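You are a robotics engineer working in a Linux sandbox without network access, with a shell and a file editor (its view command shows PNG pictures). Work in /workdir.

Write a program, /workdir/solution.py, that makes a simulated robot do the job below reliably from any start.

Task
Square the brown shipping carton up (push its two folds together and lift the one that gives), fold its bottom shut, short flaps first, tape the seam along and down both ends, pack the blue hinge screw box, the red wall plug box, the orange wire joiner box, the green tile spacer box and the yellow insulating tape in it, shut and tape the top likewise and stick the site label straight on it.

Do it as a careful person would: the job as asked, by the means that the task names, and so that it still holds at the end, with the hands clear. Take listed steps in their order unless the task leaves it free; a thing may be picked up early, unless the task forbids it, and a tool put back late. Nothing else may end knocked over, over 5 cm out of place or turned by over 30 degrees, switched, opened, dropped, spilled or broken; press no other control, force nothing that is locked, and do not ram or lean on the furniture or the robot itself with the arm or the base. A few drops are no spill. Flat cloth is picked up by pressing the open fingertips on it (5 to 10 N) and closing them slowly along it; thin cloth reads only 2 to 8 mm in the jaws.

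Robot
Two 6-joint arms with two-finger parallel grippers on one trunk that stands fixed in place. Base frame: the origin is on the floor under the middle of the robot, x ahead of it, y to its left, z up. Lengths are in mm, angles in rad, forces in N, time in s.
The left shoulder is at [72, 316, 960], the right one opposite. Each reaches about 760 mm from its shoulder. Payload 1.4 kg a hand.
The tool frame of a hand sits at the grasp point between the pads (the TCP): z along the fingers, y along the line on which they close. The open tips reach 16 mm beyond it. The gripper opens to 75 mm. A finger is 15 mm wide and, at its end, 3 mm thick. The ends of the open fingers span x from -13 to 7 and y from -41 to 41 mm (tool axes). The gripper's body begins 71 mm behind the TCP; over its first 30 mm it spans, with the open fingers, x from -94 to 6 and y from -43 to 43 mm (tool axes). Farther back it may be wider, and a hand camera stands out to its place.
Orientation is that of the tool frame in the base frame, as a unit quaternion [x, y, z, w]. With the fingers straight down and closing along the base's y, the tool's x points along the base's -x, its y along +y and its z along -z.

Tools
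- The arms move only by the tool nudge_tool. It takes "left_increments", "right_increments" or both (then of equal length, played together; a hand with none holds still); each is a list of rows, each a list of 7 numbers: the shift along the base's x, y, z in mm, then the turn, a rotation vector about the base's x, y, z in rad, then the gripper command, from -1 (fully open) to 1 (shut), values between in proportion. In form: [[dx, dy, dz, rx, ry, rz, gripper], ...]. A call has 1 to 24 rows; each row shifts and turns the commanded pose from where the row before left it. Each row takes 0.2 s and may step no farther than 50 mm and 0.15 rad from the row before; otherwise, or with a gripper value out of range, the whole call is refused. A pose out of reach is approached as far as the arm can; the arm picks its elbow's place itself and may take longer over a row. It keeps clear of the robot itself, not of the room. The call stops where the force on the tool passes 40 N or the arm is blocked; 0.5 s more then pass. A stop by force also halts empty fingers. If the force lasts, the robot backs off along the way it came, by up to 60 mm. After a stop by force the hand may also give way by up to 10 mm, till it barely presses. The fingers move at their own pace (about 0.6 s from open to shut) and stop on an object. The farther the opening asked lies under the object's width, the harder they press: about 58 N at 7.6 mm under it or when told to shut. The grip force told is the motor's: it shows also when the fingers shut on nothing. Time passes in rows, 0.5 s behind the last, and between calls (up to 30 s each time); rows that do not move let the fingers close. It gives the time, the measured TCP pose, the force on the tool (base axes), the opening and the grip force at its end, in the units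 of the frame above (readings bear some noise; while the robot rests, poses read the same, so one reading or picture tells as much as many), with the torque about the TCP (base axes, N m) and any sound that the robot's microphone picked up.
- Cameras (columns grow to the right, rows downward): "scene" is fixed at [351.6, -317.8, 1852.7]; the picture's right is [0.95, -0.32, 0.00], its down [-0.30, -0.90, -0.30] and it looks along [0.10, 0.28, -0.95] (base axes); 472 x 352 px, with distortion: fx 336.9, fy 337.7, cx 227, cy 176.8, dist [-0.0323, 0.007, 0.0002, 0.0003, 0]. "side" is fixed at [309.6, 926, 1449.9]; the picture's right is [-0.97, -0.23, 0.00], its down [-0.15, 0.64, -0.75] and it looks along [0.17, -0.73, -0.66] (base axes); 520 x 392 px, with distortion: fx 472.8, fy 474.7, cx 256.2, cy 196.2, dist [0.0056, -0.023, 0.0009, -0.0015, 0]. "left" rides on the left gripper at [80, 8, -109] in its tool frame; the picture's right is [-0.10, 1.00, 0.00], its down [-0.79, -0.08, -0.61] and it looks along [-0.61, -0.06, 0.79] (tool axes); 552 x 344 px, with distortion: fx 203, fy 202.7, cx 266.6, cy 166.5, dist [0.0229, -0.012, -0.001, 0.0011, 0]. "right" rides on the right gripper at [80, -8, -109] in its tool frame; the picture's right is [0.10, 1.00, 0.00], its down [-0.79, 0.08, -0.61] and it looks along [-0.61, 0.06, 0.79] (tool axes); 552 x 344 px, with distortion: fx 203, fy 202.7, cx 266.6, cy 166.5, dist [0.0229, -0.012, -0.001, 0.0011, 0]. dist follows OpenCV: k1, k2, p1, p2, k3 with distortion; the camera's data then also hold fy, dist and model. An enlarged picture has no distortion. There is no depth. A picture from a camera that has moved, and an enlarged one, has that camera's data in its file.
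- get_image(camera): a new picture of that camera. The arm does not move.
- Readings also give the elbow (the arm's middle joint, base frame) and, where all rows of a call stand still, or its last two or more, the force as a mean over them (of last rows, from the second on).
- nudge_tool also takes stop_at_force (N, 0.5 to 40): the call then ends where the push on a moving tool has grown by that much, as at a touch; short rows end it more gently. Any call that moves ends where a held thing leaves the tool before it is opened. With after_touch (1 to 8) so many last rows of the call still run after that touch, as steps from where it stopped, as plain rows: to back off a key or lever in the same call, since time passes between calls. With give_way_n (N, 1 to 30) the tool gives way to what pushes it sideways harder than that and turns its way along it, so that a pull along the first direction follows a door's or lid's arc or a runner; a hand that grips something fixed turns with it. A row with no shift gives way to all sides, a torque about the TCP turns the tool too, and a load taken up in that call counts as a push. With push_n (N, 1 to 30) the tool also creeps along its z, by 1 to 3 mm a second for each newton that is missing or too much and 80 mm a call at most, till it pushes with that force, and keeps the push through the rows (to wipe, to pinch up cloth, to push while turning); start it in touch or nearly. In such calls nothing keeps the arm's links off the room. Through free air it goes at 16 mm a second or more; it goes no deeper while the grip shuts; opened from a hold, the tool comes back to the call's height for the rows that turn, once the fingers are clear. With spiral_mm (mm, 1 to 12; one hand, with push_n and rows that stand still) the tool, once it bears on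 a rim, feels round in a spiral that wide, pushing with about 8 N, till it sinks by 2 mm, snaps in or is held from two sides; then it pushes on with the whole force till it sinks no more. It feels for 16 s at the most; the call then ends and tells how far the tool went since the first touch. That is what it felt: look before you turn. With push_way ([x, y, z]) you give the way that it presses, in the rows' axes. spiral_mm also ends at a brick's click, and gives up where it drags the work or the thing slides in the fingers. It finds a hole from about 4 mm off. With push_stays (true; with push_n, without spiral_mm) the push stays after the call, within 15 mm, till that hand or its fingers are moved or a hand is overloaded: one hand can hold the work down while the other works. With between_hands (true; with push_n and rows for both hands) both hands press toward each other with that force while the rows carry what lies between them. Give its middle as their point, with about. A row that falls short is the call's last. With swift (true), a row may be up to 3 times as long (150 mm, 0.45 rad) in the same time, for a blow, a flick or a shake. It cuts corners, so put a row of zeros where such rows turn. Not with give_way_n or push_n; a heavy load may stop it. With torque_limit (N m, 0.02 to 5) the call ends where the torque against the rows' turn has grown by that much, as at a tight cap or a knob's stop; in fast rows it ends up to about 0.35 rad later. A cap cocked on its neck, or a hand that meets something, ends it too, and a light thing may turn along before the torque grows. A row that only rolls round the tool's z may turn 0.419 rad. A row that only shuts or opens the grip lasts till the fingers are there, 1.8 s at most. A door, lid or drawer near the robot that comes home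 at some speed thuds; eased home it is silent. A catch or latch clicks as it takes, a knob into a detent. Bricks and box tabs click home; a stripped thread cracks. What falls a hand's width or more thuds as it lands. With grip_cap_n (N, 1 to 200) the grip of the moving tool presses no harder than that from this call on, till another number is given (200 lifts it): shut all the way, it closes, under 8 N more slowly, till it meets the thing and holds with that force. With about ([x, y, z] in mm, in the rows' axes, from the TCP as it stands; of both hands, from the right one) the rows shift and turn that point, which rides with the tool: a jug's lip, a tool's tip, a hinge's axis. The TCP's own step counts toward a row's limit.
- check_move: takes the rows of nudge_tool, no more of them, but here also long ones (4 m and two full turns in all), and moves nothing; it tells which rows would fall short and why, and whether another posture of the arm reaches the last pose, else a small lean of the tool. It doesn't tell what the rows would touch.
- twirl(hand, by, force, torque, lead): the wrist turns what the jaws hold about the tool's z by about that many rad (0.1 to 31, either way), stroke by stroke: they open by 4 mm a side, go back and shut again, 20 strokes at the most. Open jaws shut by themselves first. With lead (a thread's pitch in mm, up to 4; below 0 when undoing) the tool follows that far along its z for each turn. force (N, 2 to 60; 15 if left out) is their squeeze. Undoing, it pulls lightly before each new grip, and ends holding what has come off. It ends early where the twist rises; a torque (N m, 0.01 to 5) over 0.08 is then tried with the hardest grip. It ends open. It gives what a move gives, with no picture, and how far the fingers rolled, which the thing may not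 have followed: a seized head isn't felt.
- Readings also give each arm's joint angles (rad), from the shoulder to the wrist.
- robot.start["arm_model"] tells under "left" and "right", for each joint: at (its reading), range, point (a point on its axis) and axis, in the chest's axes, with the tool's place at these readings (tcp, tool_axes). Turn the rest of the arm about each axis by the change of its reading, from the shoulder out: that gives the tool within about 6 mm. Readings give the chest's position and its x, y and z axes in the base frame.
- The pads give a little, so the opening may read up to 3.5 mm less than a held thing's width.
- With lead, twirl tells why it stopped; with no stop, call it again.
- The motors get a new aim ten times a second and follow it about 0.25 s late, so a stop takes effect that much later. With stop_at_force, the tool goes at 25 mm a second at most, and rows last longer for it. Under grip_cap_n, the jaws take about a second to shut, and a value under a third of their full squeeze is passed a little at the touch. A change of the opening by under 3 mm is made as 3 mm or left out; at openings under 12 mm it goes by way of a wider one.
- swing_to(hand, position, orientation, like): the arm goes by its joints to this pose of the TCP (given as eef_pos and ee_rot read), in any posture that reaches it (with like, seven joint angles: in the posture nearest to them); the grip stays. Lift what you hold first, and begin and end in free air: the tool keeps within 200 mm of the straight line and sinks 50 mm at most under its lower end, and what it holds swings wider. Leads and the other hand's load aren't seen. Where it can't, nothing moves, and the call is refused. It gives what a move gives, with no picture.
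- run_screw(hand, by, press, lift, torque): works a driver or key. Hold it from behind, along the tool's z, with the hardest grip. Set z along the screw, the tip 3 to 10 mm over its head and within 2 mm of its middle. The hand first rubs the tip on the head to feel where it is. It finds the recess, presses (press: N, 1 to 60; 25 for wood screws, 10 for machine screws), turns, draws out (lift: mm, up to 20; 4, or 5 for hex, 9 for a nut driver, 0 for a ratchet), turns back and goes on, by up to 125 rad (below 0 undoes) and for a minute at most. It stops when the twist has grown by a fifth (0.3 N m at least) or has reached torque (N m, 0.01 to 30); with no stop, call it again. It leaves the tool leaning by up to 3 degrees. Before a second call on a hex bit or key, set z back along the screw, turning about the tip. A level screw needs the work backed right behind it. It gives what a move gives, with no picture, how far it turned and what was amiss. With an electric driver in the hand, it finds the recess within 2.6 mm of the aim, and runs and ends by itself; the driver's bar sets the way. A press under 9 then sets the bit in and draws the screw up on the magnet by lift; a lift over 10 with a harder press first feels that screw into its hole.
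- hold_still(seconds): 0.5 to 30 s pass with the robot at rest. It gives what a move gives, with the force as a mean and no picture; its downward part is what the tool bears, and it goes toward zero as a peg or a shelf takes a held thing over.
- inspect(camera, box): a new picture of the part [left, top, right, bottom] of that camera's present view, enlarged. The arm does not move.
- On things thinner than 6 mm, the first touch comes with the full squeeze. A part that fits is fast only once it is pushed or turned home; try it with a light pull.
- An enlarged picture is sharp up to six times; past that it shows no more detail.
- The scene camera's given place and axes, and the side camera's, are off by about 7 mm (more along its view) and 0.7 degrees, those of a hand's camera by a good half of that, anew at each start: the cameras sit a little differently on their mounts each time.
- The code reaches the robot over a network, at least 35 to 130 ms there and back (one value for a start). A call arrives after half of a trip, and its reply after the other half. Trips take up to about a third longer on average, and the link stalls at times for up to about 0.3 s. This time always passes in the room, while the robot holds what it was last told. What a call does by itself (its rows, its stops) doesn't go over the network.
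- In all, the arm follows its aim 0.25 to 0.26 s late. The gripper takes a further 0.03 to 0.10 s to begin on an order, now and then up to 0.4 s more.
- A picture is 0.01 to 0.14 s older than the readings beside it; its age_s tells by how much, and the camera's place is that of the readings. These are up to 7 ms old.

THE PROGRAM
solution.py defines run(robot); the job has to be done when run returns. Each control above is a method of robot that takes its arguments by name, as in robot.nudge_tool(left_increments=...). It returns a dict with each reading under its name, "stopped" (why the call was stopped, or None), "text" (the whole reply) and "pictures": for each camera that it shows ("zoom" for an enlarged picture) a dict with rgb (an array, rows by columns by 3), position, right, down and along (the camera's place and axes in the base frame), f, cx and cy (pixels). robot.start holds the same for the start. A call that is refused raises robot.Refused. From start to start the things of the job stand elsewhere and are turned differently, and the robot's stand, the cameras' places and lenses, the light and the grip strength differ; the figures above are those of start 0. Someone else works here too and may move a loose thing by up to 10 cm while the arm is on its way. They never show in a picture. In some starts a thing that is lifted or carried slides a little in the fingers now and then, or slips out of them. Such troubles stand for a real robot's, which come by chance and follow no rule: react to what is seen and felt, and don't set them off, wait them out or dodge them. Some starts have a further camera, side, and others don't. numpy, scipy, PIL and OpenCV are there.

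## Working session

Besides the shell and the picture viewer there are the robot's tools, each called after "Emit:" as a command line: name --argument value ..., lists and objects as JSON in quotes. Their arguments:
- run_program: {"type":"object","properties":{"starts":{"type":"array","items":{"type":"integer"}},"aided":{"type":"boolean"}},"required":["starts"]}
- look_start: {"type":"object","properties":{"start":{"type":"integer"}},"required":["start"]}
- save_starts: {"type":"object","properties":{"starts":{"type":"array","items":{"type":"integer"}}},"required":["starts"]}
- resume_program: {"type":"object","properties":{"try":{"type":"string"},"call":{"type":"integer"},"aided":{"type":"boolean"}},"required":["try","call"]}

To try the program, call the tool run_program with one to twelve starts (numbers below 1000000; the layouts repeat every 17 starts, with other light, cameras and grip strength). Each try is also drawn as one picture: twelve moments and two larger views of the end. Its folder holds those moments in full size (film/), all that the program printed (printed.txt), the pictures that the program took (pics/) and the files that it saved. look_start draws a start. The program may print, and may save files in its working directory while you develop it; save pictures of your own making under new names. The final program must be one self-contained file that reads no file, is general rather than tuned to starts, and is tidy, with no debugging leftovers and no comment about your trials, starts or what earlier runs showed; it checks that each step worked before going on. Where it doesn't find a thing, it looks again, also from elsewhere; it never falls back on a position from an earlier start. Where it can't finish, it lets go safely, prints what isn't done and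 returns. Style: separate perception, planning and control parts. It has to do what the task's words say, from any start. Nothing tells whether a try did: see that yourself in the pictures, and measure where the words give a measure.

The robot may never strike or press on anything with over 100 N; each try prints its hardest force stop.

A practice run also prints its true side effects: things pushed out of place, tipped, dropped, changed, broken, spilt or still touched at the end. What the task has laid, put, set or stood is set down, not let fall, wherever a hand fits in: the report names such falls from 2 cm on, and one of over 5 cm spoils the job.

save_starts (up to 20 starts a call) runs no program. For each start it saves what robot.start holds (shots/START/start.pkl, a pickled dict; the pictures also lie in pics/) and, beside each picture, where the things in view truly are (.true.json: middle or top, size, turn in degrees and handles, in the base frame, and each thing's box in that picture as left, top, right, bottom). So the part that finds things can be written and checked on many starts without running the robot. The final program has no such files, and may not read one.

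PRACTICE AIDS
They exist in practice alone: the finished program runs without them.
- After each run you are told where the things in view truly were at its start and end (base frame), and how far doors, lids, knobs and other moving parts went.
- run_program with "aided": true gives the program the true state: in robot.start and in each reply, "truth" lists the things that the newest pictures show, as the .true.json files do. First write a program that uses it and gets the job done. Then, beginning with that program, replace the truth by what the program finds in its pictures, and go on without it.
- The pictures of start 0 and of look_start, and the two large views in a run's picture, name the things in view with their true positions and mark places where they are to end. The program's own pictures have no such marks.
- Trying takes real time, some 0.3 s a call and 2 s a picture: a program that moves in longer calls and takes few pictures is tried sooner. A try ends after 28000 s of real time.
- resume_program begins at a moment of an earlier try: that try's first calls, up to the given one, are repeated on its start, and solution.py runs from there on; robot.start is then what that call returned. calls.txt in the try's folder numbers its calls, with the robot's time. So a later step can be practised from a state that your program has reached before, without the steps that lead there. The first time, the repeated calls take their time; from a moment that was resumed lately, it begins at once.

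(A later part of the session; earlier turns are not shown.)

Emit:
run_program --starts '[34,35,36,37,38,39,40,41,42,43,44,45]' --aided true

```text
start 34: the program ran to its end; ended at 610 s after 546 calls; force stops 2, the hardest at 79 N; side effects: none; picture: runs/081_start34/film.png
truly, at the start (base frame, mm): blue hinge screw box middle [398.0, 312.0, 759.0], turned 68.0 degrees; brown shipping carton inside top [475.0, 100.0, 828.0], turned -90.0 degrees; red wall plug box middle [418.0, 500.0, 760.0], turned -6.0 degrees; orange wire joiner box middle [703.0, 355.0, 758.0], turned -160.0 degrees; green tile spacer box middle [525.0, 311.0, 757.0], turned -90.0 degrees; yellow insulating tape middle [632.0, 482.0, 749.0], turned -110.0 degrees; site label middle [440.0, -415.0, 815.0], turned -90.0 degrees; brown shipping carton back bottom flap middle [426.0, -70.0, 752.0], turned to 0.0 degrees (shut 90.0, open 0.0); brown shipping carton right bottom flap middle [430.0, -105.0, 745.0], turned to -0.0 degrees (shut 90.0, open 0.0); brown shipping carton front bottom flap middle [426.0, 100.0, 742.0], turned to 0.0 degrees (shut 90.0, open 0.0); brown shipping carton left bottom flap middle [430.0, 135.0, 749.0], turned to 0.0 degrees (shut 90.0, open 0.0); brown shipping carton back wall middle [520.0, -70.0, 752.0], turned to 178.0 degrees (shut 90.0, open 0.0); brown shipping carton right wall middle [520.0, -105.0, 745.0], turned to 2.0 degrees (shut 90.0, open 0.0); brown shipping carton left wall middle [520.0, 135.0, 749.0], turned to 2.0 degrees (shut 90.0, open 0.0); brown shipping carton back top flap middle [614.0, -70.0, 752.0], turned to 0.0 degrees (shut 90.0, open 0.0); brown shipping carton right top flap middle [610.0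, -105.0, 745.0], turned to -0.0 degrees (shut 90.0, open 0.0)
truly, at the end (base frame, mm): brown shipping carton middle [352.0, -9.0, 876.0], turned -91.0 degrees; blue hinge screw box middle [398.0, 312.0, 759.0], turned 68.0 degrees; brown shipping carton inside top [438.0, -9.0, 921.0], turned -91.0 degrees; red wall plug box middle [418.0, 500.0, 760.0], turned -6.0 degrees; orange wire joiner box middle [703.0, 355.0, 758.0], turned -160.0 degrees; green tile spacer box middle [525.0, 311.0, 757.0], turned -90.0 degrees; yellow insulating tape middle [632.0, 482.0, 749.0], turned -110.0 degrees; site label middle [440.0, -415.0, 815.0], turned -90.0 degrees; brown shipping carton right bottom flap middle [439.0, -91.0, 924.0], turned to 88.7 degrees (shut 90.0, open 0.0); brown shipping carton right wall middle [437.0, -134.0, 876.0], turned to 88.3 degrees (shut 90.0, open 0.0); brown shipping carton front bottom flap middle [383.0, -9.0, 956.0], turned to 47.5 degrees (shut 90.0, open 0.0); brown shipping carton back bottom flap middle [491.0, -15.0, 953.0], turned to 52.9 degrees (shut 90.0, open 0.0); brown shipping carton right top flap middle [437.0, -134.0, 787.0], turned to 0.0 degrees (shut 90.0, open 0.0); red tape gun middle [490.0, -264.0, 789.0], turned 25.0 degrees; brown shipping carton left bottom flap middle [438.0, 67.0, 924.0], turned to 88.6 degrees (shut 90.0, open 0.0); brown shipping carton front top flap middle [353.0, -9.0, 783.0], turned to 1.4 degrees (shut 90.0, open 0.0)
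truly, parts that move: brown shipping carton back bottom flap turns from 90 (shut) to 0 (open) degrees: 0 at the start, -12.5 to 90.3 on the way, 52.9 at the end; brown shipping carton right bottom flap turns from 90 (shut) to 0 (open) degrees: -0 at the start, -0 to 121.1 on the way, 88.7 at the end; brown shipping carton front bottom flap turns from 90 (shut) to 0 (open) degrees: 0 at the start, -1.2 to 90.3 on the way, 47.5 at the end; brown shipping carton left bottom flap turns from 90 (shut) to 0 (open) degrees: 0 at the start, 0 to 121 on the way, 88.6 at the end; brown shipping carton back wall turns from 90 (shut) to 0 (open) degrees: 178 at the start, 45 to 178 on the way, 91.7 at the end; brown shipping carton right wall turns from 90 (shut) to 0 (open) degrees: 2 at the start, 2 to 135 on the way, 88.3 at the end; brown shipping carton left wall turns from 90 (shut) to 0 (open) degrees: 2 at the start, 2 to 89.8 on the way, 88.3 at the end; brown shipping carton back top flap turns from 90 (shut) to 0 (open) degrees: 0 at the start, -1 to 0.6 on the way, 0.4 at the end
gave up at 10 taping the bottom the tape gun's handle is not between the fingers

start 35: the program ran to its end; ended at 1557 s after 1319 calls; force stops 0; side effects: none; picture: runs/081_start35/film.png
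truly, at the start (base frame, mm): brown shipping carton middle [470.0, 50.0, 742.0], turned -90.0 degrees; blue hinge screw box middle [350.0, 421.0, 759.0], turned -91.0 degrees; brown shipping carton inside top [425.0, 50.0, 828.0], turned -90.0 degrees; red wall plug box middle [390.0, 245.0, 760.0], turned -2.0 degrees; orange wire joiner box middle [492.0, 441.0, 758.0], turned -33.0 degrees; green tile spacer box middle [606.0, 247.0, 757.0], turned 48.0 degrees; yellow insulating tape middle [635.0, 362.0, 749.0], turned -11.0 degrees; site label middle [390.0, -465.0, 815.0], turned -90.0 degrees; brown shipping carton back bottom flap middle [376.0, -120.0, 752.0], turned to 0.0 degrees (shut 90.0, open 0.0); brown shipping carton front bottom flap middle [376.0, 50.0, 742.0], turned to 0.0 degrees (shut 90.0, open 0.0); brown shipping carton left bottom flap middle [380.0, 85.0, 749.0], turned to 0.0 degrees (shut 90.0, open 0.0); brown shipping carton back wall middle [470.0, -120.0, 752.0], turned to 178.0 degrees (shut 90.0, open 0.0); brown shipping carton left wall middle [470.0, 85.0, 749.0], turned to 2.0 degrees (shut 90.0, open 0.0); brown shipping carton back top flap middle [564.0, -120.0, 752.0], turned to 0.0 degrees (shut 90.0, open 0.0); brown shipping carton front top flap middle [564.0, 50.0, 742.0], turned to 0.0 degrees (shut 90.0, open 0.0); brown shipping carton left top flap middle [560.0, 85.0, 749.0], turned to 0.0 degrees (shut 90.0, open 0.0)
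truly, at the end (base frame, mm): brown shipping carton middle [538.0, -19.0, 792.0], turned -93.0 degrees; blue hinge screw box middle [496.0, -86.0, 766.0], turned 84.0 degrees; brown shipping carton inside top [451.0, -14.0, 748.0], turned -93.0 degrees; red wall plug box middle [422.0, -79.0, 767.0], turned -94.0 degrees; orange wire joiner box middle [502.0, 1.0, 764.0], turned -93.0 degrees; green tile spacer box middle [420.0, 18.0, 764.0], turned -95.0 degrees; yellow insulating tape middle [461.0, -75.0, 796.0], turned -106.0 degrees; site label middle [390.0, -465.0, 815.0], turned -90.0 degrees; label feeder middle [416.0, -465.0, 777.0], turned -90.0 degrees; red tape gun middle [486.0, -328.0, 769.0], turned 3.0 degrees
truly, parts that move: brown shipping carton back bottom flap turns from 90 (shut) to 0 (open) degrees: 0 at the start, -13.7 to 90.3 on the way, 90 at the end; brown shipping carton front bottom flap turns from 90 (shut) to 0 (open) degrees: 0 at the start, -1.9 to 90.3 on the way, 90 at the end; brown shipping carton left bottom flap turns from 90 (shut) to 0 (open) degrees: 0 at the start, 0 to 121.9 on the way, 89.7 at the end; brown shipping carton back wall turns from 90 (shut) to 0 (open) degrees: 178 at the start, 45 to 178 on the way, 90.4 at the end; brown shipping carton left wall turns from 90 (shut) to 0 (open) degrees: 2 at the start, 2 to 90.7 on the way, 89.6 at the end; brown shipping carton back top flap turns from 90 (shut) to 0 (open) degrees: 0 at the start, -1.7 to 90.3 on the way, 90.3 at the end; brown shipping carton front top flap turns from 90 (shut) to 0 (open) degrees: 0 at the start, -9.9 to 90.3 on the way, 90.2 at the end; brown shipping carton left top flap turns from 90 (shut) to 0 (open) degrees: 0 at the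 start, 0 to 120.7 on the way, 90 at the end
gave up at 26 sticking the label on a move is out of reach

start 36: the program ran to its end; ended at 1107 s after 837 calls; force stops 0; side effects: none; picture: runs/081_start36/film.png
truly, at the start (base frame, mm): brown shipping carton middle [465.0, 7.0, 742.0], turned -100.0 degrees; blue hinge screw box middle [430.0, 344.0, 759.0], turned 139.0 degrees; brown shipping carton inside top [421.0, 15.0, 828.0], turned -100.0 degrees; red wall plug box middle [298.0, 207.0, 760.0], turned 111.0 degrees; orange wire joiner box middle [410.0, 226.0, 758.0], turned 11.0 degrees; green tile spacer box middle [541.0, 203.0, 757.0], turned -175.0 degrees; yellow insulating tape middle [597.0, 291.0, 749.0], turned 1.0 degrees; site label middle [363.0, -529.0, 815.0], turned -84.0 degrees; brown shipping carton back bottom flap middle [343.0, -143.0, 752.0], turned to 0.0 degrees (shut 90.0, open 0.0); brown shipping carton right bottom flap middle [340.0, -179.0, 745.0], turned to -0.0 degrees (shut 90.0, open 0.0); brown shipping carton back wall middle [435.0, -160.0, 752.0], turned to 178.0 degrees (shut 90.0, open 0.0); brown shipping carton front bottom flap middle [373.0, 24.0, 742.0], turned to 0.0 degrees (shut 90.0, open 0.0); brown shipping carton left bottom flap middle [383.0, 58.0, 749.0], turned to 0.0 degrees (shut 90.0, open 0.0); brown shipping carton left wall middle [471.0, 42.0, 749.0], turned to 2.0 degrees (shut 90.0, open 0.0); brown shipping carton back top flap middle [527.0, -176.0, 752.0], turned to 0.0 degrees (shut 90.0, open 0.0); brown shipping carton front top flap middle [557.0, -9.0, 742.0], turned to 0.0 degrees (shut 90.0, open 0.0)
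truly, at the end (base frame, mm): brown shipping carton middle [523.0, -15.0, 792.0], turned -90.0 degrees; blue hinge screw box middle [483.0, -83.0, 766.0], turned 90.0 degrees; brown shipping carton inside top [436.0, -16.0, 748.0], turned -90.0 degrees; red wall plug box middle [410.0, -84.0, 767.0], turned 91.0 degrees; orange wire joiner box middle [486.0, 12.0, 764.0], turned -91.0 degrees; green tile spacer box middle [406.0, 16.0, 764.0], turned 90.0 degrees; yellow insulating tape middle [448.0, -76.0, 796.0], turned -26.0 degrees; site label middle [393.0, -11.0, 845.0], turned 1.0 degrees; label feeder middle [389.0, -526.0, 777.0], turned -84.0 degrees; red tape gun middle [429.0, -368.0, 769.0], turned -6.0 degrees
truly, parts that move: brown shipping carton back bottom flap turns from 90 (shut) to 0 (open) degrees: 0 at the start, -12.8 to 90.3 on the way, 90 at the end; brown shipping carton right bottom flap turns from 90 (shut) to 0 (open) degrees: -0 at the start, -0 to 119.7 on the way, 89.7 at the end; brown shipping carton back wall turns from 90 (shut) to 0 (open) degrees: 178 at the start, 45 to 178 on the way, 90.6 at the end; brown shipping carton front bottom flap turns from 90 (shut) to 0 (open) degrees: 0 at the start, -1.5 to 90.3 on the way, 90 at the end; brown shipping carton left bottom flap turns from 90 (shut) to 0 (open) degrees: 0 at the start, 0 to 120.1 on the way, 89.7 at the end; brown shipping carton left wall turns from 90 (shut) to 0 (open) degrees: 2 at the start, 2 to 89.7 on the way, 89.4 at the end; brown shipping carton back top flap turns from 90 (shut) to 0 (open) degrees: 0 at the start, -1.2 to 90.3 on the way, 90.2 at the end; brown shipping carton front top flap turns from 90 (shut) to 0 (open) degrees: 0 at the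 start, -9.1 to 90.3 on the way, 90.1 at the end
reached the end, cpu 68

start 37: the program ran to its end; ended at 382 s after 269 calls; force stops 0; side effects: none; picture: runs/081_start37/film.png
truly, at the start (base frame, mm): brown shipping carton middle [405.0, -25.0, 742.0], turned -73.0 degrees; blue hinge screw box middle [632.0, 261.0, 759.0], turned 175.0 degrees; brown shipping carton inside top [362.0, -38.0, 828.0], turned -73.0 degrees; red wall plug box middle [317.0, 290.0, 760.0], turned 79.0 degrees; orange wire joiner box middle [415.0, 285.0, 758.0], turned -32.0 degrees; green tile spacer box middle [428.0, 180.0, 757.0], turned 72.0 degrees; yellow insulating tape middle [676.0, 352.0, 749.0], turned 29.0 degrees; site label middle [512.0, -556.0, 815.0], turned -129.0 degrees; brown shipping carton left bottom flap middle [309.0, -18.0, 749.0], turned to 0.0 degrees (shut 90.0, open 0.0); brown shipping carton front bottom flap middle [315.0, -53.0, 742.0], turned to 0.0 degrees (shut 90.0, open 0.0); brown shipping carton left wall middle [395.0, 9.0, 749.0], turned to 2.0 degrees (shut 90.0, open 0.0); brown shipping carton back bottom flap middle [366.0, -215.0, 752.0], turned to 0.0 degrees (shut 90.0, open 0.0); brown shipping carton back wall middle [455.0, -187.0, 752.0], turned to 178.0 degrees (shut 90.0, open 0.0); brown shipping carton right bottom flap middle [380.0, -247.0, 745.0], turned to -0.0 degrees (shut 90.0, open 0.0); brown shipping carton left top flap middle [481.0, 35.0, 749.0], turned to 0.0 degrees (shut 90.0, open 0.0); brown shipping carton front top flap middle [495.0, 3.0, 742.0], turned to 0.0 degrees (shut 90.0, open 0.0)
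truly, at the end (base frame, mm): brown shipping carton middle [425.0, 20.0, 876.0], turned -118.0 degrees; blue hinge screw box middle [632.0, 261.0, 759.0], turned 175.0 degrees; brown shipping carton inside top [502.0, -20.0, 921.0], turned -118.0 degrees; red wall plug box middle [317.0, 290.0, 760.0], turned 79.0 degrees; orange wire joiner box middle [415.0, 285.0, 758.0], turned -32.0 degrees; green tile spacer box middle [521.0, 212.0, 757.0], turned 76.0 degrees; yellow insulating tape middle [676.0, 352.0, 749.0], turned 29.0 degrees; site label middle [512.0, -556.0, 815.0], turned -129.0 degrees; label feeder middle [532.0, -572.0, 777.0], turned -129.0 degrees; red tape gun middle [530.0, -385.0, 769.0], turned 10.0 degrees
truly, parts that move: brown shipping carton left bottom flap turns from 90 (shut) to 0 (open) degrees: 0 at the start, -0.4 to 118.1 on the way, 87.8 at the end; brown shipping carton front bottom flap turns from 90 (shut) to 0 (open) degrees: 0 at the start, -1.5 to 16.1 on the way, 5.3 at the end; brown shipping carton left wall turns from 90 (shut) to 0 (open) degrees: 2 at the start, 2 to 90.5 on the way, 90.5 at the end; brown shipping carton back bottom flap turns from 90 (shut) to 0 (open) degrees: 0 at the start, -14.4 to 90.3 on the way, 51.7 at the end; brown shipping carton back wall turns from 90 (shut) to 0 (open) degrees: 178 at the start, 45 to 178 on the way, 89.5 at the end; brown shipping carton right bottom flap turns from 90 (shut) to 0 (open) degrees: -0 at the start, -0 to 122.1 on the way, 87 at the end; brown shipping carton left top flap turns from 90 (shut) to 0 (open) degrees: 0 at the start, 0 to 0.3 on the way, 0.3 at the end; brown shipping carton front top flap turns from 90 (shut) to 0 (open) degrees: 0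 at the start, -3.8 to 1.9 on the way, -1 at the end
gave up at 10 taping the bottom the left hand does not reach there

start 38: the program ran to its end; ended at 1145 s after 867 calls; force stops 0; side effects: none; picture: runs/081_start38/film.png
truly, at the start (base frame, mm): blue hinge screw box middle [369.0, 295.0, 759.0], turned 110.0 degrees; brown shipping carton inside top [455.0, 101.0, 828.0], turned -83.0 degrees; red wall plug box middle [479.0, 466.0, 760.0], turned 114.0 degrees; orange wire joiner box middle [537.0, 361.0, 758.0], turned -15.0 degrees; green tile spacer box middle [357.0, 452.0, 757.0], turned -69.0 degrees; yellow insulating tape middle [637.0, 421.0, 749.0], turned -110.0 degrees; site label middle [427.0, -442.0, 815.0], turned -72.0 degrees; label feeder middle [451.0, -435.0, 777.0], turned -72.0 degrees; brown shipping carton right bottom flap middle [436.0, -108.0, 745.0], turned to -0.0 degrees (shut 90.0, open 0.0); red tape gun middle [565.0, -235.0, 769.0], turned -2.0 degrees; brown shipping carton back bottom flap middle [428.0, -74.0, 752.0], turned to 0.0 degrees (shut 90.0, open 0.0); brown shipping carton back wall middle [521.0, -62.0, 752.0], turned to 178.0 degrees (shut 90.0, open 0.0)
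truly, at the end (base frame, mm): brown shipping carton middle [512.0, -10.0, 792.0], turned -89.0 degrees; blue hinge screw box middle [474.0, -77.0, 766.0], turned 90.0 degrees; brown shipping carton inside top [425.0, -11.0, 748.0], turned -89.0 degrees; red wall plug box middle [400.0, -72.0, 767.0], turned 97.0 degrees; orange wire joiner box middle [471.0, 20.0, 765.0], turned -89.0 degrees; green tile spacer box middle [392.0, 26.0, 764.0], turned -89.0 degrees; yellow insulating tape middle [438.0, -73.0, 796.0], turned 162.0 degrees; site label middle [385.0, -11.0, 845.0], turned 1.0 degrees; label feeder middle [451.0, -435.0, 777.0], turned -72.0 degrees
truly, parts that move: brown shipping carton right bottom flap turns from 90 (shut) to 0 (open) degrees: -0 at the start, -0 to 121 on the way, 89.7 at the end; brown shipping carton back bottom flap turns from 90 (shut) to 0 (open) degrees: 0 at the start, -13.7 to 90.3 on the way, 90 at the end; brown shipping carton back wall turns from 90 (shut) to 0 (open) degrees: 178 at the start, 45 to 178 on the way, 90.5 at the end; brown shipping carton left bottom flap turns from 90 (shut) to 0 (open) degrees: 0 at the start, -0.1 to 120.5 on the way, 89.7 at the end; brown shipping carton left wall turns from 90 (shut) to 0 (open) degrees: 2 at the start, 2 to 90.3 on the way, 89.5 at the end; brown shipping carton front bottom flap turns from 90 (shut) to 0 (open) degrees: 0 at the start, -3.3 to 90.3 on the way, 90 at the end; brown shipping carton left top flap turns from 90 (shut) to 0 (open) degrees: 0 at the start, 0 to 123.6 on the way, 90 at the end; brown shipping carton front top flap turns from 90 (shut) to 0 (open) degrees: 0 at the start, -9.3 to 90.3 on the way, 90.2 at the end
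reached the end, cpu 75

start 39: the program ran to its end; ended at 662 s after 559 calls; force stops 0; side effects: none; picture: runs/081_start39/film.png
truly, at the start (base frame, mm): brown shipping carton middle [370.0, 0.0, 742.0], turned -90.0 degrees; blue hinge screw box middle [293.0, 357.0, 759.0], turned 36.0 degrees; brown shipping carton inside top [325.0, 0.0, 828.0], turned -90.0 degrees; red wall plug box middle [255.0, 186.0, 760.0], turned 117.0 degrees; orange wire joiner box middle [459.0, 380.0, 758.0], turned -22.0 degrees; green tile spacer box middle [366.0, 179.0, 757.0], turned -135.0 degrees; yellow insulating tape middle [540.0, 229.0, 749.0], turned -3.0 degrees; site label middle [290.0, -515.0, 815.0], turned -90.0 degrees; brown shipping carton front bottom flap middle [276.0, 0.0, 742.0], turned to 0.0 degrees (shut 90.0, open 0.0); brown shipping carton left bottom flap middle [280.0, 35.0, 749.0], turned to 0.0 degrees (shut 90.0, open 0.0); brown shipping carton left wall middle [370.0, 35.0, 749.0], turned to 2.0 degrees (shut 90.0, open 0.0); brown shipping carton back bottom flap middle [276.0, -170.0, 752.0], turned to 0.0 degrees (shut 90.0, open 0.0); brown shipping carton back wall middle [370.0, -170.0, 752.0], turned to 178.0 degrees (shut 90.0, open 0.0); brown shipping carton right bottom flap middle [280.0, -205.0, 745.0], turned to -0.0 degrees (shut 90.0, open 0.0); brown shipping carton left top flap middle [460.0, 35.0, 749.0], turned to 0.0 degrees (shut 90.0, open 0.0); brown shipping carton front top flap middle [464.0, 0.0, 742.0], turned to 0.0 degrees (shut 90.0, open 0.0)
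truly, at the end (base frame, mm): brown shipping carton middle [516.0, -6.0, 792.0], turned -91.0 degrees; blue hinge screw box middle [293.0, 357.0, 759.0], turned 36.0 degrees; brown shipping carton inside top [429.0, -5.0, 748.0], turned -91.0 degrees; red wall plug box middle [255.0, 186.0, 760.0], turned 117.0 degrees; orange wire joiner box middle [459.0, 380.0, 758.0], turned -22.0 degrees; green tile spacer box middle [361.0, 185.0, 757.0], turned -136.0 degrees; yellow insulating tape middle [540.0, 229.0, 749.0], turned -3.0 degrees; site label middle [290.0, -515.0, 815.0], turned -90.0 degrees; label feeder middle [316.0, -515.0, 777.0], turned -90.0 degrees; red tape gun middle [390.0, -375.0, 769.0], turned 3.0 degrees
truly, parts that move: brown shipping carton front bottom flap turns from 90 (shut) to 0 (open) degrees: 0 at the start, -1.6 to 90.3 on the way, 90.2 at the end; brown shipping carton left bottom flap turns from 90 (shut) to 0 (open) degrees: 0 at the start, -0.8 to 121.5 on the way, 89.9 at the end; brown shipping carton left wall turns from 90 (shut) to 0 (open) degrees: 2 at the start, 2 to 89.9 on the way, 87.8 at the end; brown shipping carton back bottom flap turns from 90 (shut) to 0 (open) degrees: 0 at the start, -13.7 to 90.3 on the way, 90.2 at the end; brown shipping carton back wall turns from 90 (shut) to 0 (open) degrees: 178 at the start, 45 to 178 on the way, 92.2 at the end; brown shipping carton right bottom flap turns from 90 (shut) to 0 (open) degrees: -0 at the start, -0 to 122.4 on the way, 90 at the end; brown shipping carton left top flap turns from 90 (shut) to 0 (open) degrees: 0 at the start, 0 to 0 on the way, 0 at the end; brown shipping carton front top flap turns from 90 (shut) to 0 (open) degrees: 0 at the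 start, -10.3 to 2.7 on the way, 0.8 at the end
gave up at 14 packing the blue hinge screw box the fingers do not get round the blue hinge screw box

start 40: the program ran to its end; ended at 1548 s after 1224 calls; force stops 0; side effects: none; picture: runs/081_start40/film.png
truly, at the start (base frame, mm): brown shipping carton middle [381.0, 43.0, 742.0], turned -83.0 degrees; blue hinge screw box middle [375.0, 400.0, 759.0], turned -103.0 degrees; brown shipping carton inside top [337.0, 38.0, 828.0], turned -83.0 degrees; red wall plug box middle [339.0, 281.0, 760.0], turned -111.0 degrees; orange wire joiner box middle [573.0, 176.0, 758.0], turned 96.0 degrees; green tile spacer box middle [454.0, 230.0, 757.0], turned 12.0 degrees; yellow insulating tape middle [524.0, 382.0, 749.0], turned 116.0 degrees; site label middle [334.0, -505.0, 815.0], turned -113.0 degrees; brown shipping carton back bottom flap middle [308.0, -137.0, 752.0], turned to 0.0 degrees (shut 90.0, open 0.0); brown shipping carton front bottom flap middle [288.0, 32.0, 742.0], turned to 0.0 degrees (shut 90.0, open 0.0); brown shipping carton left bottom flap middle [288.0, 67.0, 749.0], turned to 0.0 degrees (shut 90.0, open 0.0); brown shipping carton back wall middle [401.0, -126.0, 752.0], turned to 178.0 degrees (shut 90.0, open 0.0); brown shipping carton left wall middle [377.0, 78.0, 749.0], turned to 2.0 degrees (shut 90.0, open 0.0); brown shipping carton left top flap middle [466.0, 89.0, 749.0], turned to 0.0 degrees (shut 90.0, open 0.0); brown shipping carton back top flap middle [495.0, -114.0, 752.0], turned to 0.0 degrees (shut 90.0, open 0.0); brown shipping carton front top flap middle [474.0, 54.0, 742.0], turned to 0.0 degrees (shut 90.0, open 0.0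)
truly, at the end (base frame, mm): brown shipping carton middle [527.0, -19.0, 792.0], turned -93.0 degrees; blue hinge screw box middle [481.0, -85.0, 766.0], turned 86.0 degrees; red wall plug box middle [403.0, -84.0, 767.0], turned 88.0 degrees; orange wire joiner box middle [491.0, 7.0, 764.0], turned -108.0 degrees; green tile spacer box middle [410.0, 14.0, 764.0], turned -92.0 degrees; yellow insulating tape middle [445.0, -79.0, 796.0], turned 97.0 degrees; site label middle [397.0, -16.0, 845.0], turned -1.0 degrees; label feeder middle [358.0, -515.0, 777.0], turned -113.0 degrees; red tape gun middle [455.0, -345.0, 769.0], turned 0.0 degrees
truly, parts that move: brown shipping carton back bottom flap turns from 90 (shut) to 0 (open) degrees: 0 at the start, -12.8 to 90.3 on the way, 90 at the end; brown shipping carton front bottom flap turns from 90 (shut) to 0 (open) degrees: 0 at the start, -1.8 to 90.3 on the way, 90 at the end; brown shipping carton left bottom flap turns from 90 (shut) to 0 (open) degrees: 0 at the start, 0 to 118.2 on the way, 89.7 at the end; brown shipping carton back wall turns from 90 (shut) to 0 (open) degrees: 178 at the start, 45 to 178 on the way, 92 at the end; brown shipping carton left wall turns from 90 (shut) to 0 (open) degrees: 2 at the start, 2 to 89.3 on the way, 88 at the end; brown shipping carton left top flap turns from 90 (shut) to 0 (open) degrees: 0 at the start, 0 to 119 on the way, 89.9 at the end; brown shipping carton back top flap turns from 90 (shut) to 0 (open) degrees: 0 at the start, -1.5 to 90.3 on the way, 90.1 at the end; brown shipping carton front top flap turns from 90 (shut) to 0 (open) degrees: 0 at the start, -8.9 to 90.3 on the way, 90.1 at the end
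reached the end, cpu 84

start 41: the program ran to its end; ended at 1567 s after 1363 calls; force stops 3, the hardest at 40 N; side effects: none; picture: runs/081_start41/film.png
truly, at the start (base frame, mm): brown shipping carton middle [463.0, 18.0, 742.0], turned -107.0 degrees; blue hinge screw box middle [353.0, 405.0, 759.0], turned 166.0 degrees; brown shipping carton inside top [421.0, 31.0, 828.0], turned -107.0 degrees; red wall plug box middle [424.0, 232.0, 760.0], turned -176.0 degrees; orange wire joiner box middle [457.0, 330.0, 758.0], turned 107.0 degrees; green tile spacer box middle [617.0, 207.0, 757.0], turned -137.0 degrees; yellow insulating tape middle [557.0, 375.0, 749.0], turned -154.0 degrees; site label middle [349.0, -523.0, 815.0], turned -104.0 degrees; brown shipping carton back bottom flap middle [324.0, -117.0, 752.0], turned to 0.0 degrees (shut 90.0, open 0.0); brown shipping carton front bottom flap middle [373.0, 46.0, 742.0], turned to 0.0 degrees (shut 90.0, open 0.0); brown shipping carton back wall middle [414.0, -144.0, 752.0], turned to 178.0 degrees (shut 90.0, open 0.0); brown shipping carton left bottom flap middle [387.0, 78.0, 749.0], turned to 0.0 degrees (shut 90.0, open 0.0); brown shipping carton left wall middle [473.0, 52.0, 749.0], turned to 2.0 degrees (shut 90.0, open 0.0); brown shipping carton back top flap middle [503.0, -172.0, 752.0], turned to 0.0 degrees (shut 90.0, open 0.0); brown shipping carton front top flap middle [553.0, -9.0, 742.0], turned to 0.0 degrees (shut 90.0, open 0.0); brown shipping carton left top flap middle [559.0, 26.0, 749.0], turned to 0.0 degrees (shut 90.0, open 0.0)
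truly, at the end (base frame, mm): brown shipping carton middle [520.0, -7.0, 792.0], turned -91.0 degrees; brown shipping carton inside top [434.0, -6.0, 748.0], turned -91.0 degrees; red wall plug box middle [403.0, -68.0, 767.0], turned 86.0 degrees; orange wire joiner box middle [484.0, 20.0, 764.0], turned 83.0 degrees; green tile spacer box middle [405.0, 25.0, 764.0], turned 89.0 degrees; yellow insulating tape middle [444.0, -69.0, 796.0], turned -170.0 degrees; site label middle [391.0, -10.0, 845.0], turned -2.0 degrees; label feeder middle [374.0, -529.0, 777.0], turned -104.0 degrees; red tape gun middle [501.0, -366.0, 769.0], turned -5.0 degrees
truly, parts that move: brown shipping carton back bottom flap turns from 90 (shut) to 0 (open) degrees: 0 at the start, -12.3 to 90.3 on the way, 90 at the end; brown shipping carton front bottom flap turns from 90 (shut) to 0 (open) degrees: 0 at the start, -1.9 to 90.3 on the way, 90 at the end; brown shipping carton back wall turns from 90 (shut) to 0 (open) degrees: 178 at the start, 45 to 178 on the way, 91.4 at the end; brown shipping carton left bottom flap turns from 90 (shut) to 0 (open) degrees: 0 at the start, 0 to 120.7 on the way, 89.7 at the end; brown shipping carton left wall turns from 90 (shut) to 0 (open) degrees: 2 at the start, 2 to 89.6 on the way, 88.6 at the end; brown shipping carton back top flap turns from 90 (shut) to 0 (open) degrees: 0 at the start, -1.3 to 90.3 on the way, 90.2 at the end; brown shipping carton front top flap turns from 90 (shut) to 0 (open) degrees: 0 at the start, -9.1 to 90.3 on the way, 90.2 at the end; brown shipping carton left top flap turns from 90 (shut) to 0 (open) degrees: 0 at the start, 0 to 121.7 on the way, 89.9 at the end
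reached the end, cpu 115

start 42: the program ran to its end; ended at 1622 s after 1606 calls; force stops 0; side effects: px gun on the floor; picture: runs/081_start42/film.png
truly, at the start (base frame, mm): brown shipping carton middle [470.0, 0.0, 742.0], turned -90.0 degrees; blue hinge screw box middle [334.0, 324.0, 759.0], turned 128.0 degrees; brown shipping carton inside top [425.0, 0.0, 828.0], turned -90.0 degrees; red wall plug box middle [338.0, 191.0, 760.0], turned 36.0 degrees; orange wire joiner box middle [647.0, 234.0, 758.0], turned 154.0 degrees; green tile spacer box middle [455.0, 246.0, 757.0], turned -9.0 degrees; yellow insulating tape middle [480.0, 332.0, 749.0], turned 23.0 degrees; site label middle [390.0, -515.0, 815.0], turned -90.0 degrees; brown shipping carton back bottom flap middle [376.0, -170.0, 752.0], turned to 0.0 degrees (shut 90.0, open 0.0); brown shipping carton front bottom flap middle [376.0, 0.0, 742.0], turned to 0.0 degrees (shut 90.0, open 0.0); brown shipping carton left bottom flap middle [380.0, 35.0, 749.0], turned to 0.0 degrees (shut 90.0, open 0.0); brown shipping carton back wall middle [470.0, -170.0, 752.0], turned to 178.0 degrees (shut 90.0, open 0.0); brown shipping carton left wall middle [470.0, 35.0, 749.0], turned to 2.0 degrees (shut 90.0, open 0.0); brown shipping carton back top flap middle [564.0, -170.0, 752.0], turned to 0.0 degrees (shut 90.0, open 0.0); brown shipping carton front top flap middle [564.0, 0.0, 742.0], turned to 0.0 degrees (shut 90.0, open 0.0); brown shipping carton left top flap middle [560.0, 35.0, 749.0], turned to 0.0 degrees (shut 90.0, open 0.0)
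truly, at the end (base frame, mm): brown shipping carton middle [520.0, -9.0, 792.0], turned -89.0 degrees; brown shipping carton inside top [433.0, -10.0, 748.0], turned -89.0 degrees; red wall plug box middle [406.0, -71.0, 767.0], turned -86.0 degrees; orange wire joiner box middle [482.0, 16.0, 764.0], turned 90.0 degrees; green tile spacer box middle [401.0, 27.0, 764.0], turned -90.0 degrees; yellow insulating tape middle [444.0, -68.0, 796.0], turned 7.0 degrees; site label middle [390.0, -515.0, 815.0], turned -90.0 degrees; label feeder middle [416.0, -515.0, 777.0], turned -90.0 degrees; brown shipping carton right top flap middle [433.0, -91.0, 839.0], turned to 89.9 degrees (shut 90.0, open 0.0); brown shipping carton front top flap middle [477.0, -10.0, 843.0], turned to 90.2 degrees (shut 90.0, open 0.0); brown shipping carton back top flap middle [389.0, -14.0, 843.0], turned to 90.2 degrees (shut 90.0, open 0.0)
truly, parts that move: brown shipping carton back bottom flap turns from 90 (shut) to 0 (open) degrees: 0 at the start, -13.6 to 90.3 on the way, 90 at the end; brown shipping carton front bottom flap turns from 90 (shut) to 0 (open) degrees: 0 at the start, -1.3 to 90.3 on the way, 90 at the end; brown shipping carton left bottom flap turns from 90 (shut) to 0 (open) degrees: 0 at the start, 0 to 112.7 on the way, 89.7 at the end; brown shipping carton back wall turns from 90 (shut) to 0 (open) degrees: 178 at the start, 45 to 178 on the way, 91.3 at the end; brown shipping carton left wall turns from 90 (shut) to 0 (open) degrees: 2 at the start, 2 to 89.7 on the way, 88.7 at the end; brown shipping carton back top flap turns from 90 (shut) to 0 (open) degrees: 0 at the start, -1.4 to 90.3 on the way, 90.2 at the end; brown shipping carton front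 top flap turns from 90 (shut) to 0 (open) degrees: 0 at the start, -9.2 to 90.3 on the way, 90.2 at the end; brown shipping carton left top flap turns from 90 (shut) to 0 (open) degrees: 0 at the start, 0 to 121.5 on the way, 89.9 at the end
gave up at 25 taping the top the tape gun is not to be found

start 43: the program ran to its end; ended at 1118 s after 854 calls; force stops 0; side effects: none; picture: runs/081_start43/film.png
truly, at the start (base frame, mm): brown shipping carton middle [437.0, 26.0, 742.0], turned -83.0 degrees; blue hinge screw box middle [430.0, 354.0, 759.0], turned 91.0 degrees; brown shipping carton inside top [393.0, 20.0, 828.0], turned -83.0 degrees; red wall plug box middle [337.0, 292.0, 760.0], turned -115.0 degrees; orange wire joiner box middle [633.0, 298.0, 758.0], turned 80.0 degrees; green tile spacer box middle [538.0, 265.0, 757.0], turned 119.0 degrees; yellow insulating tape middle [641.0, 445.0, 749.0], turned 59.0 degrees; site label middle [450.0, -507.0, 815.0], turned -78.0 degrees; label feeder middle [476.0, -502.0, 777.0], turned -78.0 degrees; brown shipping carton left bottom flap middle [344.0, 49.0, 749.0], turned to 0.0 degrees (shut 90.0, open 0.0); brown shipping carton left wall middle [433.0, 61.0, 749.0], turned to 2.0 degrees (shut 90.0, open 0.0); brown shipping carton right bottom flap middle [374.0, -189.0, 745.0], turned to -0.0 degrees (shut 90.0, open 0.0); brown shipping carton front bottom flap middle [344.0, 14.0, 742.0], turned to 0.0 degrees (shut 90.0, open 0.0); brown shipping carton back bottom flap middle [366.0, -155.0, 752.0], turned to 0.0 degrees (shut 90.0, open 0.0); red tape gun middle [535.0, -323.0, 769.0], turned -9.0 degrees; brown shipping carton left top flap middle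 [522.0, 72.0, 749.0], turned to 0.0 degrees (shut 90.0, open 0.0)
truly, at the end (base frame, mm): brown shipping carton middle [520.0, -10.0, 792.0], turned -89.0 degrees; blue hinge screw box middle [479.0, -77.0, 766.0], turned 91.0 degrees; brown shipping carton inside top [433.0, -12.0, 748.0], turned -89.0 degrees; red wall plug box middle [406.0, -84.0, 767.0], turned 92.0 degrees; orange wire joiner box middle [488.0, 18.0, 765.0], turned 85.0 degrees; green tile spacer box middle [402.0, 18.0, 764.0], turned 91.0 degrees; yellow insulating tape middle [446.0, -69.0, 796.0], turned -21.0 degrees; site label middle [396.0, -12.0, 845.0], turned 0.0 degrees; label feeder middle [476.0, -502.0, 777.0], turned -78.0 degrees
truly, parts that move: brown shipping carton left bottom flap turns from 90 (shut) to 0 (open) degrees: 0 at the start, 0 to 119.9 on the way, 89.7 at the end; brown shipping carton left wall turns from 90 (shut) to 0 (open) degrees: 2 at the start, 2 to 89.8 on the way, 88.3 at the end; brown shipping carton right bottom flap turns from 90 (shut) to 0 (open) degrees: -0 at the start, -0 to 122.1 on the way, 89.7 at the end; brown shipping carton front bottom flap turns from 90 (shut) to 0 (open) degrees: 0 at the start, -1.9 to 90.3 on the way, 90 at the end; brown shipping carton back bottom flap turns from 90 (shut) to 0 (open) degrees: 0 at the start, -12.8 to 90.3 on the way, 90 at the end; brown shipping carton left top flap turns from 90 (shut) to 0 (open) degrees: 0 at the start, 0 to 118.3 on the way, 89.9 at the end; brown shipping carton back wall turns from 90 (shut) to 0 (open) degrees: 178 at the start, 45 to 178 on the way, 91.7 at the end; brown shipping carton back top flap turns from 90 (shut) to 0 (open) degrees: 0 at the start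, -1.7 to 90.3 on the way, 90.2 at the end
reached the end, cpu 68

start 44: the program ran to its end; ended at 1361 s after 1083 calls; force stops 0; side effects: none; picture: runs/081_start44/film.png
truly, at the start (base frame, mm): blue hinge screw box middle [531.0, 406.0, 759.0], turned 177.0 degrees; brown shipping carton inside top [391.0, -11.0, 828.0], turned -99.0 degrees; red wall plug box middle [316.0, 202.0, 760.0], turned -4.0 degrees; orange wire joiner box middle [426.0, 370.0, 758.0], turned 85.0 degrees; green tile spacer box middle [559.0, 228.0, 757.0], turned 108.0 degrees; yellow insulating tape middle [271.0, 311.0, 749.0], turned -108.0 degrees; site label middle [373.0, -533.0, 815.0], turned -115.0 degrees; brown shipping carton back bottom flap middle [316.0, -171.0, 752.0], turned to 0.0 degrees (shut 90.0, open 0.0); brown shipping carton front bottom flap middle [343.0, -4.0, 742.0], turned to 0.0 degrees (shut 90.0, open 0.0); brown shipping carton right bottom flap middle [314.0, -207.0, 745.0], turned to -0.0 degrees (shut 90.0, open 0.0); brown shipping carton left bottom flap middle [352.0, 30.0, 749.0], turned to 0.0 degrees (shut 90.0, open 0.0); brown shipping carton back wall middle [409.0, -186.0, 752.0], turned to 178.0 degrees (shut 90.0, open 0.0); brown shipping carton right wall middle [403.0, -221.0, 745.0], turned to 2.0 degrees (shut 90.0, open 0.0); brown shipping carton left wall middle [441.0, 16.0, 749.0], turned to 2.0 degrees (shut 90.0, open 0.0); brown shipping carton back top flap middle [501.0, -201.0, 752.0], turned to 0.0 degrees (shut 90.0, open 0.0); brown shipping carton front top flap middle [528.0, -33.0, 742.0], turned to 0.0 degrees (shut 90.0, open 0.0)
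truly, at the end (base frame, mm): brown shipping carton middle [520.0, -12.0, 792.0], turned -88.0 degrees; blue hinge screw box middle [483.0, -81.0, 766.0], turned 91.0 degrees; brown shipping carton inside top [433.0, -14.0, 748.0], turned -88.0 degrees; red wall plug box middle [407.0, -82.0, 767.0], turned -82.0 degrees; orange wire joiner box middle [482.0, 15.0, 764.0], turned 89.0 degrees; green tile spacer box middle [409.0, 12.0, 764.0], turned -90.0 degrees; yellow insulating tape middle [446.0, -73.0, 796.0], turned -133.0 degrees; site label middle [389.0, -23.0, 845.0], turned 4.0 degrees; label feeder middle [397.0, -545.0, 777.0], turned -115.0 degrees; red tape gun middle [394.0, -399.0, 769.0], turned 1.0 degrees
truly, parts that move: brown shipping carton back bottom flap turns from 90 (shut) to 0 (open) degrees: 0 at the start, -13.7 to 90.3 on the way, 90 at the end; brown shipping carton front bottom flap turns from 90 (shut) to 0 (open) degrees: 0 at the start, -1.7 to 90.3 on the way, 90 at the end; brown shipping carton right bottom flap turns from 90 (shut) to 0 (open) degrees: -0 at the start, -0 to 121 on the way, 89.7 at the end; brown shipping carton left bottom flap turns from 90 (shut) to 0 (open) degrees: 0 at the start, 0 to 122.6 on the way, 89.7 at the end; brown shipping carton back wall turns from 90 (shut) to 0 (open) degrees: 178 at the start, 45 to 178 on the way, 91.7 at the end; brown shipping carton right wall turns from 90 (shut) to 0 (open) degrees: 2 at the start, 2 to 135 on the way, 88.3 at the end; brown shipping carton left wall turns from 90 (shut) to 0 (open) degrees: 2 at the start, 2 to 89.7 on the way, 88.3 at the end; brown shipping carton back top flap turns from 90 (shut) to 0 (open) degrees: 0 at the start,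 -1.9 to 90.3 on the way, 90.1 at the end
reached the end, cpu 78

start 45: the program ran to its end; ended at 1062 s after 819 calls; force stops 0; side effects: none; picture: runs/081_start45/film.png
truly, at the start (base frame, mm): brown shipping carton middle [420.0, 0.0, 742.0], turned -90.0 degrees; blue hinge screw box middle [291.0, 390.0, 759.0], turned -43.0 degrees; brown shipping carton inside top [375.0, 0.0, 828.0], turned -90.0 degrees; red wall plug box middle [340.0, 195.0, 760.0], turned -2.0 degrees; orange wire joiner box middle [301.0, 267.0, 758.0], turned -178.0 degrees; green tile spacer box middle [478.0, 179.0, 757.0], turned -174.0 degrees; yellow insulating tape middle [590.0, 227.0, 749.0], turned 121.0 degrees; site label middle [340.0, -515.0, 815.0], turned -90.0 degrees; brown shipping carton back bottom flap middle [326.0, -170.0, 752.0], turned to 0.0 degrees (shut 90.0, open 0.0); brown shipping carton front bottom flap middle [326.0, 0.0, 742.0], turned to 0.0 degrees (shut 90.0, open 0.0); brown shipping carton right bottom flap middle [330.0, -205.0, 745.0], turned to -0.0 degrees (shut 90.0, open 0.0); brown shipping carton left bottom flap middle [330.0, 35.0, 749.0], turned to 0.0 degrees (shut 90.0, open 0.0); brown shipping carton back wall middle [420.0, -170.0, 752.0], turned to 178.0 degrees (shut 90.0, open 0.0); brown shipping carton right wall middle [420.0, -205.0, 745.0], turned to 2.0 degrees (shut 90.0, open 0.0); brown shipping carton left wall middle [420.0, 35.0, 749.0], turned to 2.0 degrees (shut 90.0, open 0.0); brown shipping carton back top flap middle [514.0, -170.0, 752.0], turned to 0.0 degrees (shut 90.0, open 0.0)
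truly, at the end (base frame, mm): brown shipping carton middle [524.0, -9.0, 792.0], turned -90.0 degrees; blue hinge screw box middle [485.0, -79.0, 766.0], turned -90.0 degrees; brown shipping carton inside top [437.0, -10.0, 748.0], turned -90.0 degrees; red wall plug box middle [410.0, -74.0, 767.0], turned -83.0 degrees; orange wire joiner box middle [491.0, 18.0, 764.0], turned 92.0 degrees; green tile spacer box middle [406.0, 20.0, 764.0], turned 91.0 degrees; yellow insulating tape middle [451.0, -68.0, 796.0], turned 32.0 degrees; site label middle [393.0, -15.0, 845.0], turned 1.0 degrees; label feeder middle [366.0, -515.0, 777.0], turned -90.0 degrees; red tape gun middle [446.0, -376.0, 769.0], turned 3.0 degrees
truly, parts that move: brown shipping carton back bottom flap turns from 90 (shut) to 0 (open) degrees: 0 at the start, -13.2 to 90.3 on the way, 90 at the end; brown shipping carton front bottom flap turns from 90 (shut) to 0 (open) degrees: 0 at the start, -2.1 to 90.3 on the way, 90 at the end; brown shipping carton right bottom flap turns from 90 (shut) to 0 (open) degrees: -0 at the start, -0 to 120.9 on the way, 89.7 at the end; brown shipping carton left bottom flap turns from 90 (shut) to 0 (open) degrees: 0 at the start, 0 to 122.1 on the way, 89.7 at the end; brown shipping carton back wall turns from 90 (shut) to 0 (open) degrees: 178 at the start, 45 to 178 on the way, 91.8 at the end; brown shipping carton right wall turns from 90 (shut) to 0 (open) degrees: 2 at the start, 2 to 135 on the way, 88.2 at the end; brown shipping carton left wall turns from 90 (shut) to 0 (open) degrees: 2 at the start, 2 to 89.5 on the way, 88.2 at the end; brown shipping carton back top flap turns from 90 (shut) to 0 (open) degrees: 0 at the start, -1.7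 to 90.3 on the way, 90.2 at the end
reached the end, cpu 65
```

```bash
cd /workdir; for s in 34 35 37 39; do echo "--- $s"; grep -n "^== \|!!\|INJECT\|thud\|stopped\|GAVE\|CHECK" runs/081_start$s/log.txt | awk '/== /{h=$0; next} {if(h){print h; h=""} print}' | sed 's/ | S[^h]*/ /' | cut -c1-175 | head -16; done
```

```text
--- 34
113:== 10 taping the bottom (resume at 221, t=309)
123:#241 take_gun:7 R(586 -307 1012) e(-51 -4 13) F(-2 -1 1) w0.0 stopped in row 5 (right hand): the held thing left the tool; the commanded pose is now the measured one
137:#264 carry_gun:4 R(524 -341 837) e(-8 -18 20) F(1 0 0) w74.8 stopped in row 11 (right hand): the force on the tool passed its limit at 79 N (the readings are from after th
157:#302 carry_gun:4 R(496 -343 847) e(2 -38 41) F(0 1 0) w62.9 stopped in row 12 (right hand): the force on the tool passed its limit at 40 N (the readings are from after the
165:   !! TROUBLE at viewpoint:16 the right hand has no place to look from
170:   !! TROUBLE at viewpoint:16 the right hand has no place to look from
211:   !! TROUBLE at grip_handle:9 the tape gun's handle is not between the fingers
234:   !! TROUBLE at grip_handle:9 the tape gun's handle is not between the fingers
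242:   !! TROUBLE at viewpoint:16 the right hand has no place to look from
259:   !! TROUBLE at grip_handle:9 the tape gun's handle is not between the fingers
279:   !! TROUBLE at grip_handle:9 the tape gun's handle is not between the fingers
289:   !! step failed: the tape gun's handle is not between the fingers
290:GAVE UP the tape gun's handle is not between the fingers
--- 35
274:== 17 packing the green tile spacer box (resume at 527, t=705)
282:   !! TROUBLE at pick_up:6 the green tile spacer box is not between the fingers
283:   !! step failed: the green tile spacer box is not between the fingers
362:== 25 taping the top (resume at 692, t=924)
374:#716 take_gun:7 R(409 -351 853) e(-175 -11 -147) F(-2 -0 0) w14.8 stopped in row 9 (right hand): the held thing left the tool; the commanded pose is now the measured one
392:#749 carton:4 R(491 -402 1158) e(5 -2 46) F(1 -0 1) w0.0 stopped in row 5 (right hand): the held thing left the tool; the commanded pose is now the measured one
449:   !! TROUBLE at grip_handle:9 the tape gun's handle is not between the fingers
477:#917 carry_gun:13 R(392 -332 820) e(-0 10 -58) F(0 -1 -2) w48.2 stopped in row 3 (right hand): the held thing left the tool; the commanded pose is now the measured one
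516:   !! step failed: the move was stopped: stopped in row 5 (right hand): the held thing left the tool; the commanded pose is now the measured one
521:== 25 taping the top (resume at 992, t=1215)
547:   INJECTED SLIP
571:   !! step failed: injected slip
640:== 26 sticking the label on (resume at 1220, t=1477)
644:#1230 stick_label:8 w0.0 CHECK right hand would fall short: row 1 (row 1: the arm would meet the robot's body; short by 3.0 mm and 0.0 rad; no clear posture reaches the la
646:#1232 stick_label:8 w0.0 CHECK right hand would fall short: row 1 (row 1: the arm would meet the robot's body; short by 8.0 mm and 0.0 rad; no clear posture reaches the la
648:#1234 stick_label:8 w0.0 CHECK right hand would fall short: row 1 (row 1: the arm would meet the robot's body; short by 11.0 mm and 0.0 rad; no clear posture reaches the l
--- 37
104:== 9 folding the bottom's long flaps (resume at 200, t=287)
126:   !! carton seen wrongly
127:== 10 taping the bottom (resume at 241, t=344)
128:   !! TROUBLE at take_by_end_walls:3 the left hand does not reach there
133:   !! carton seen wrongly
134:   !! TROUBLE at take_by_end_walls:3 the left hand does not reach there
139:   !! carton seen wrongly
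140:   !! TROUBLE at take_by_end_walls:3 the left hand does not reach there
145:   !! carton seen wrongly
146:   !! TROUBLE at take_by_end_walls:3 the left hand does not reach there
151:   !! carton seen wrongly
152:   !! step failed: the left hand does not reach there
153:GAVE UP the left hand does not reach there
--- 39
217:== 14 packing the blue hinge screw box (resume at 419, t=564)
221:#428 pick_up:3 w0.0 CHECK left hand would fall short: row 3 (row 3: the arm would meet the robot's body; short by 7.0 mm and 0.0 rad; no clear posture reaches the last pos
223:   !! TROUBLE at pick_up:4 the fingers do not get round the blue hinge screw box
224:   !! step failed: the fingers do not get round the blue hinge screw box
231:== 14 packing the blue hinge screw box (resume at 441, t=579)
235:#448 pick_up:3 w0.0 CHECK left hand would fall short: row 3 (row 3: the arm would meet the robot's body; short by 7.0 mm and 0.0 rad; no clear posture reaches the last pos
237:   !! TROUBLE at pick_up:4 the fingers do not get round the blue hinge screw box
238:   !! step failed: the fingers do not get round the blue hinge screw box
245:== 14 packing the blue hinge screw box (resume at 461, t=593)
249:#468 pick_up:3 w0.0 CHECK left hand would fall short: row 3 (row 3: the arm would meet the robot's body; short by 9.0 mm and 0.0 rad; no clear posture reaches the last pos
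251:   !! TROUBLE at pick_up:4 the fingers do not get round the blue hinge screw box
252:   !! step failed: the fingers do not get round the blue hinge screw box
259:== 14 packing the blue hinge screw box (resume at 481, t=607)
263:#488 pick_up:3 w0.0 CHECK left hand would fall short: row 3 (row 3: the arm would meet the robot's body; short by 7.0 mm and 0.0 rad; no clear posture reaches the last pos
265:   !! TROUBLE at pick_up:4 the fingers do not get round the blue hinge screw box
266:   !! step failed: the fingers do not get round the blue hinge screw box
```

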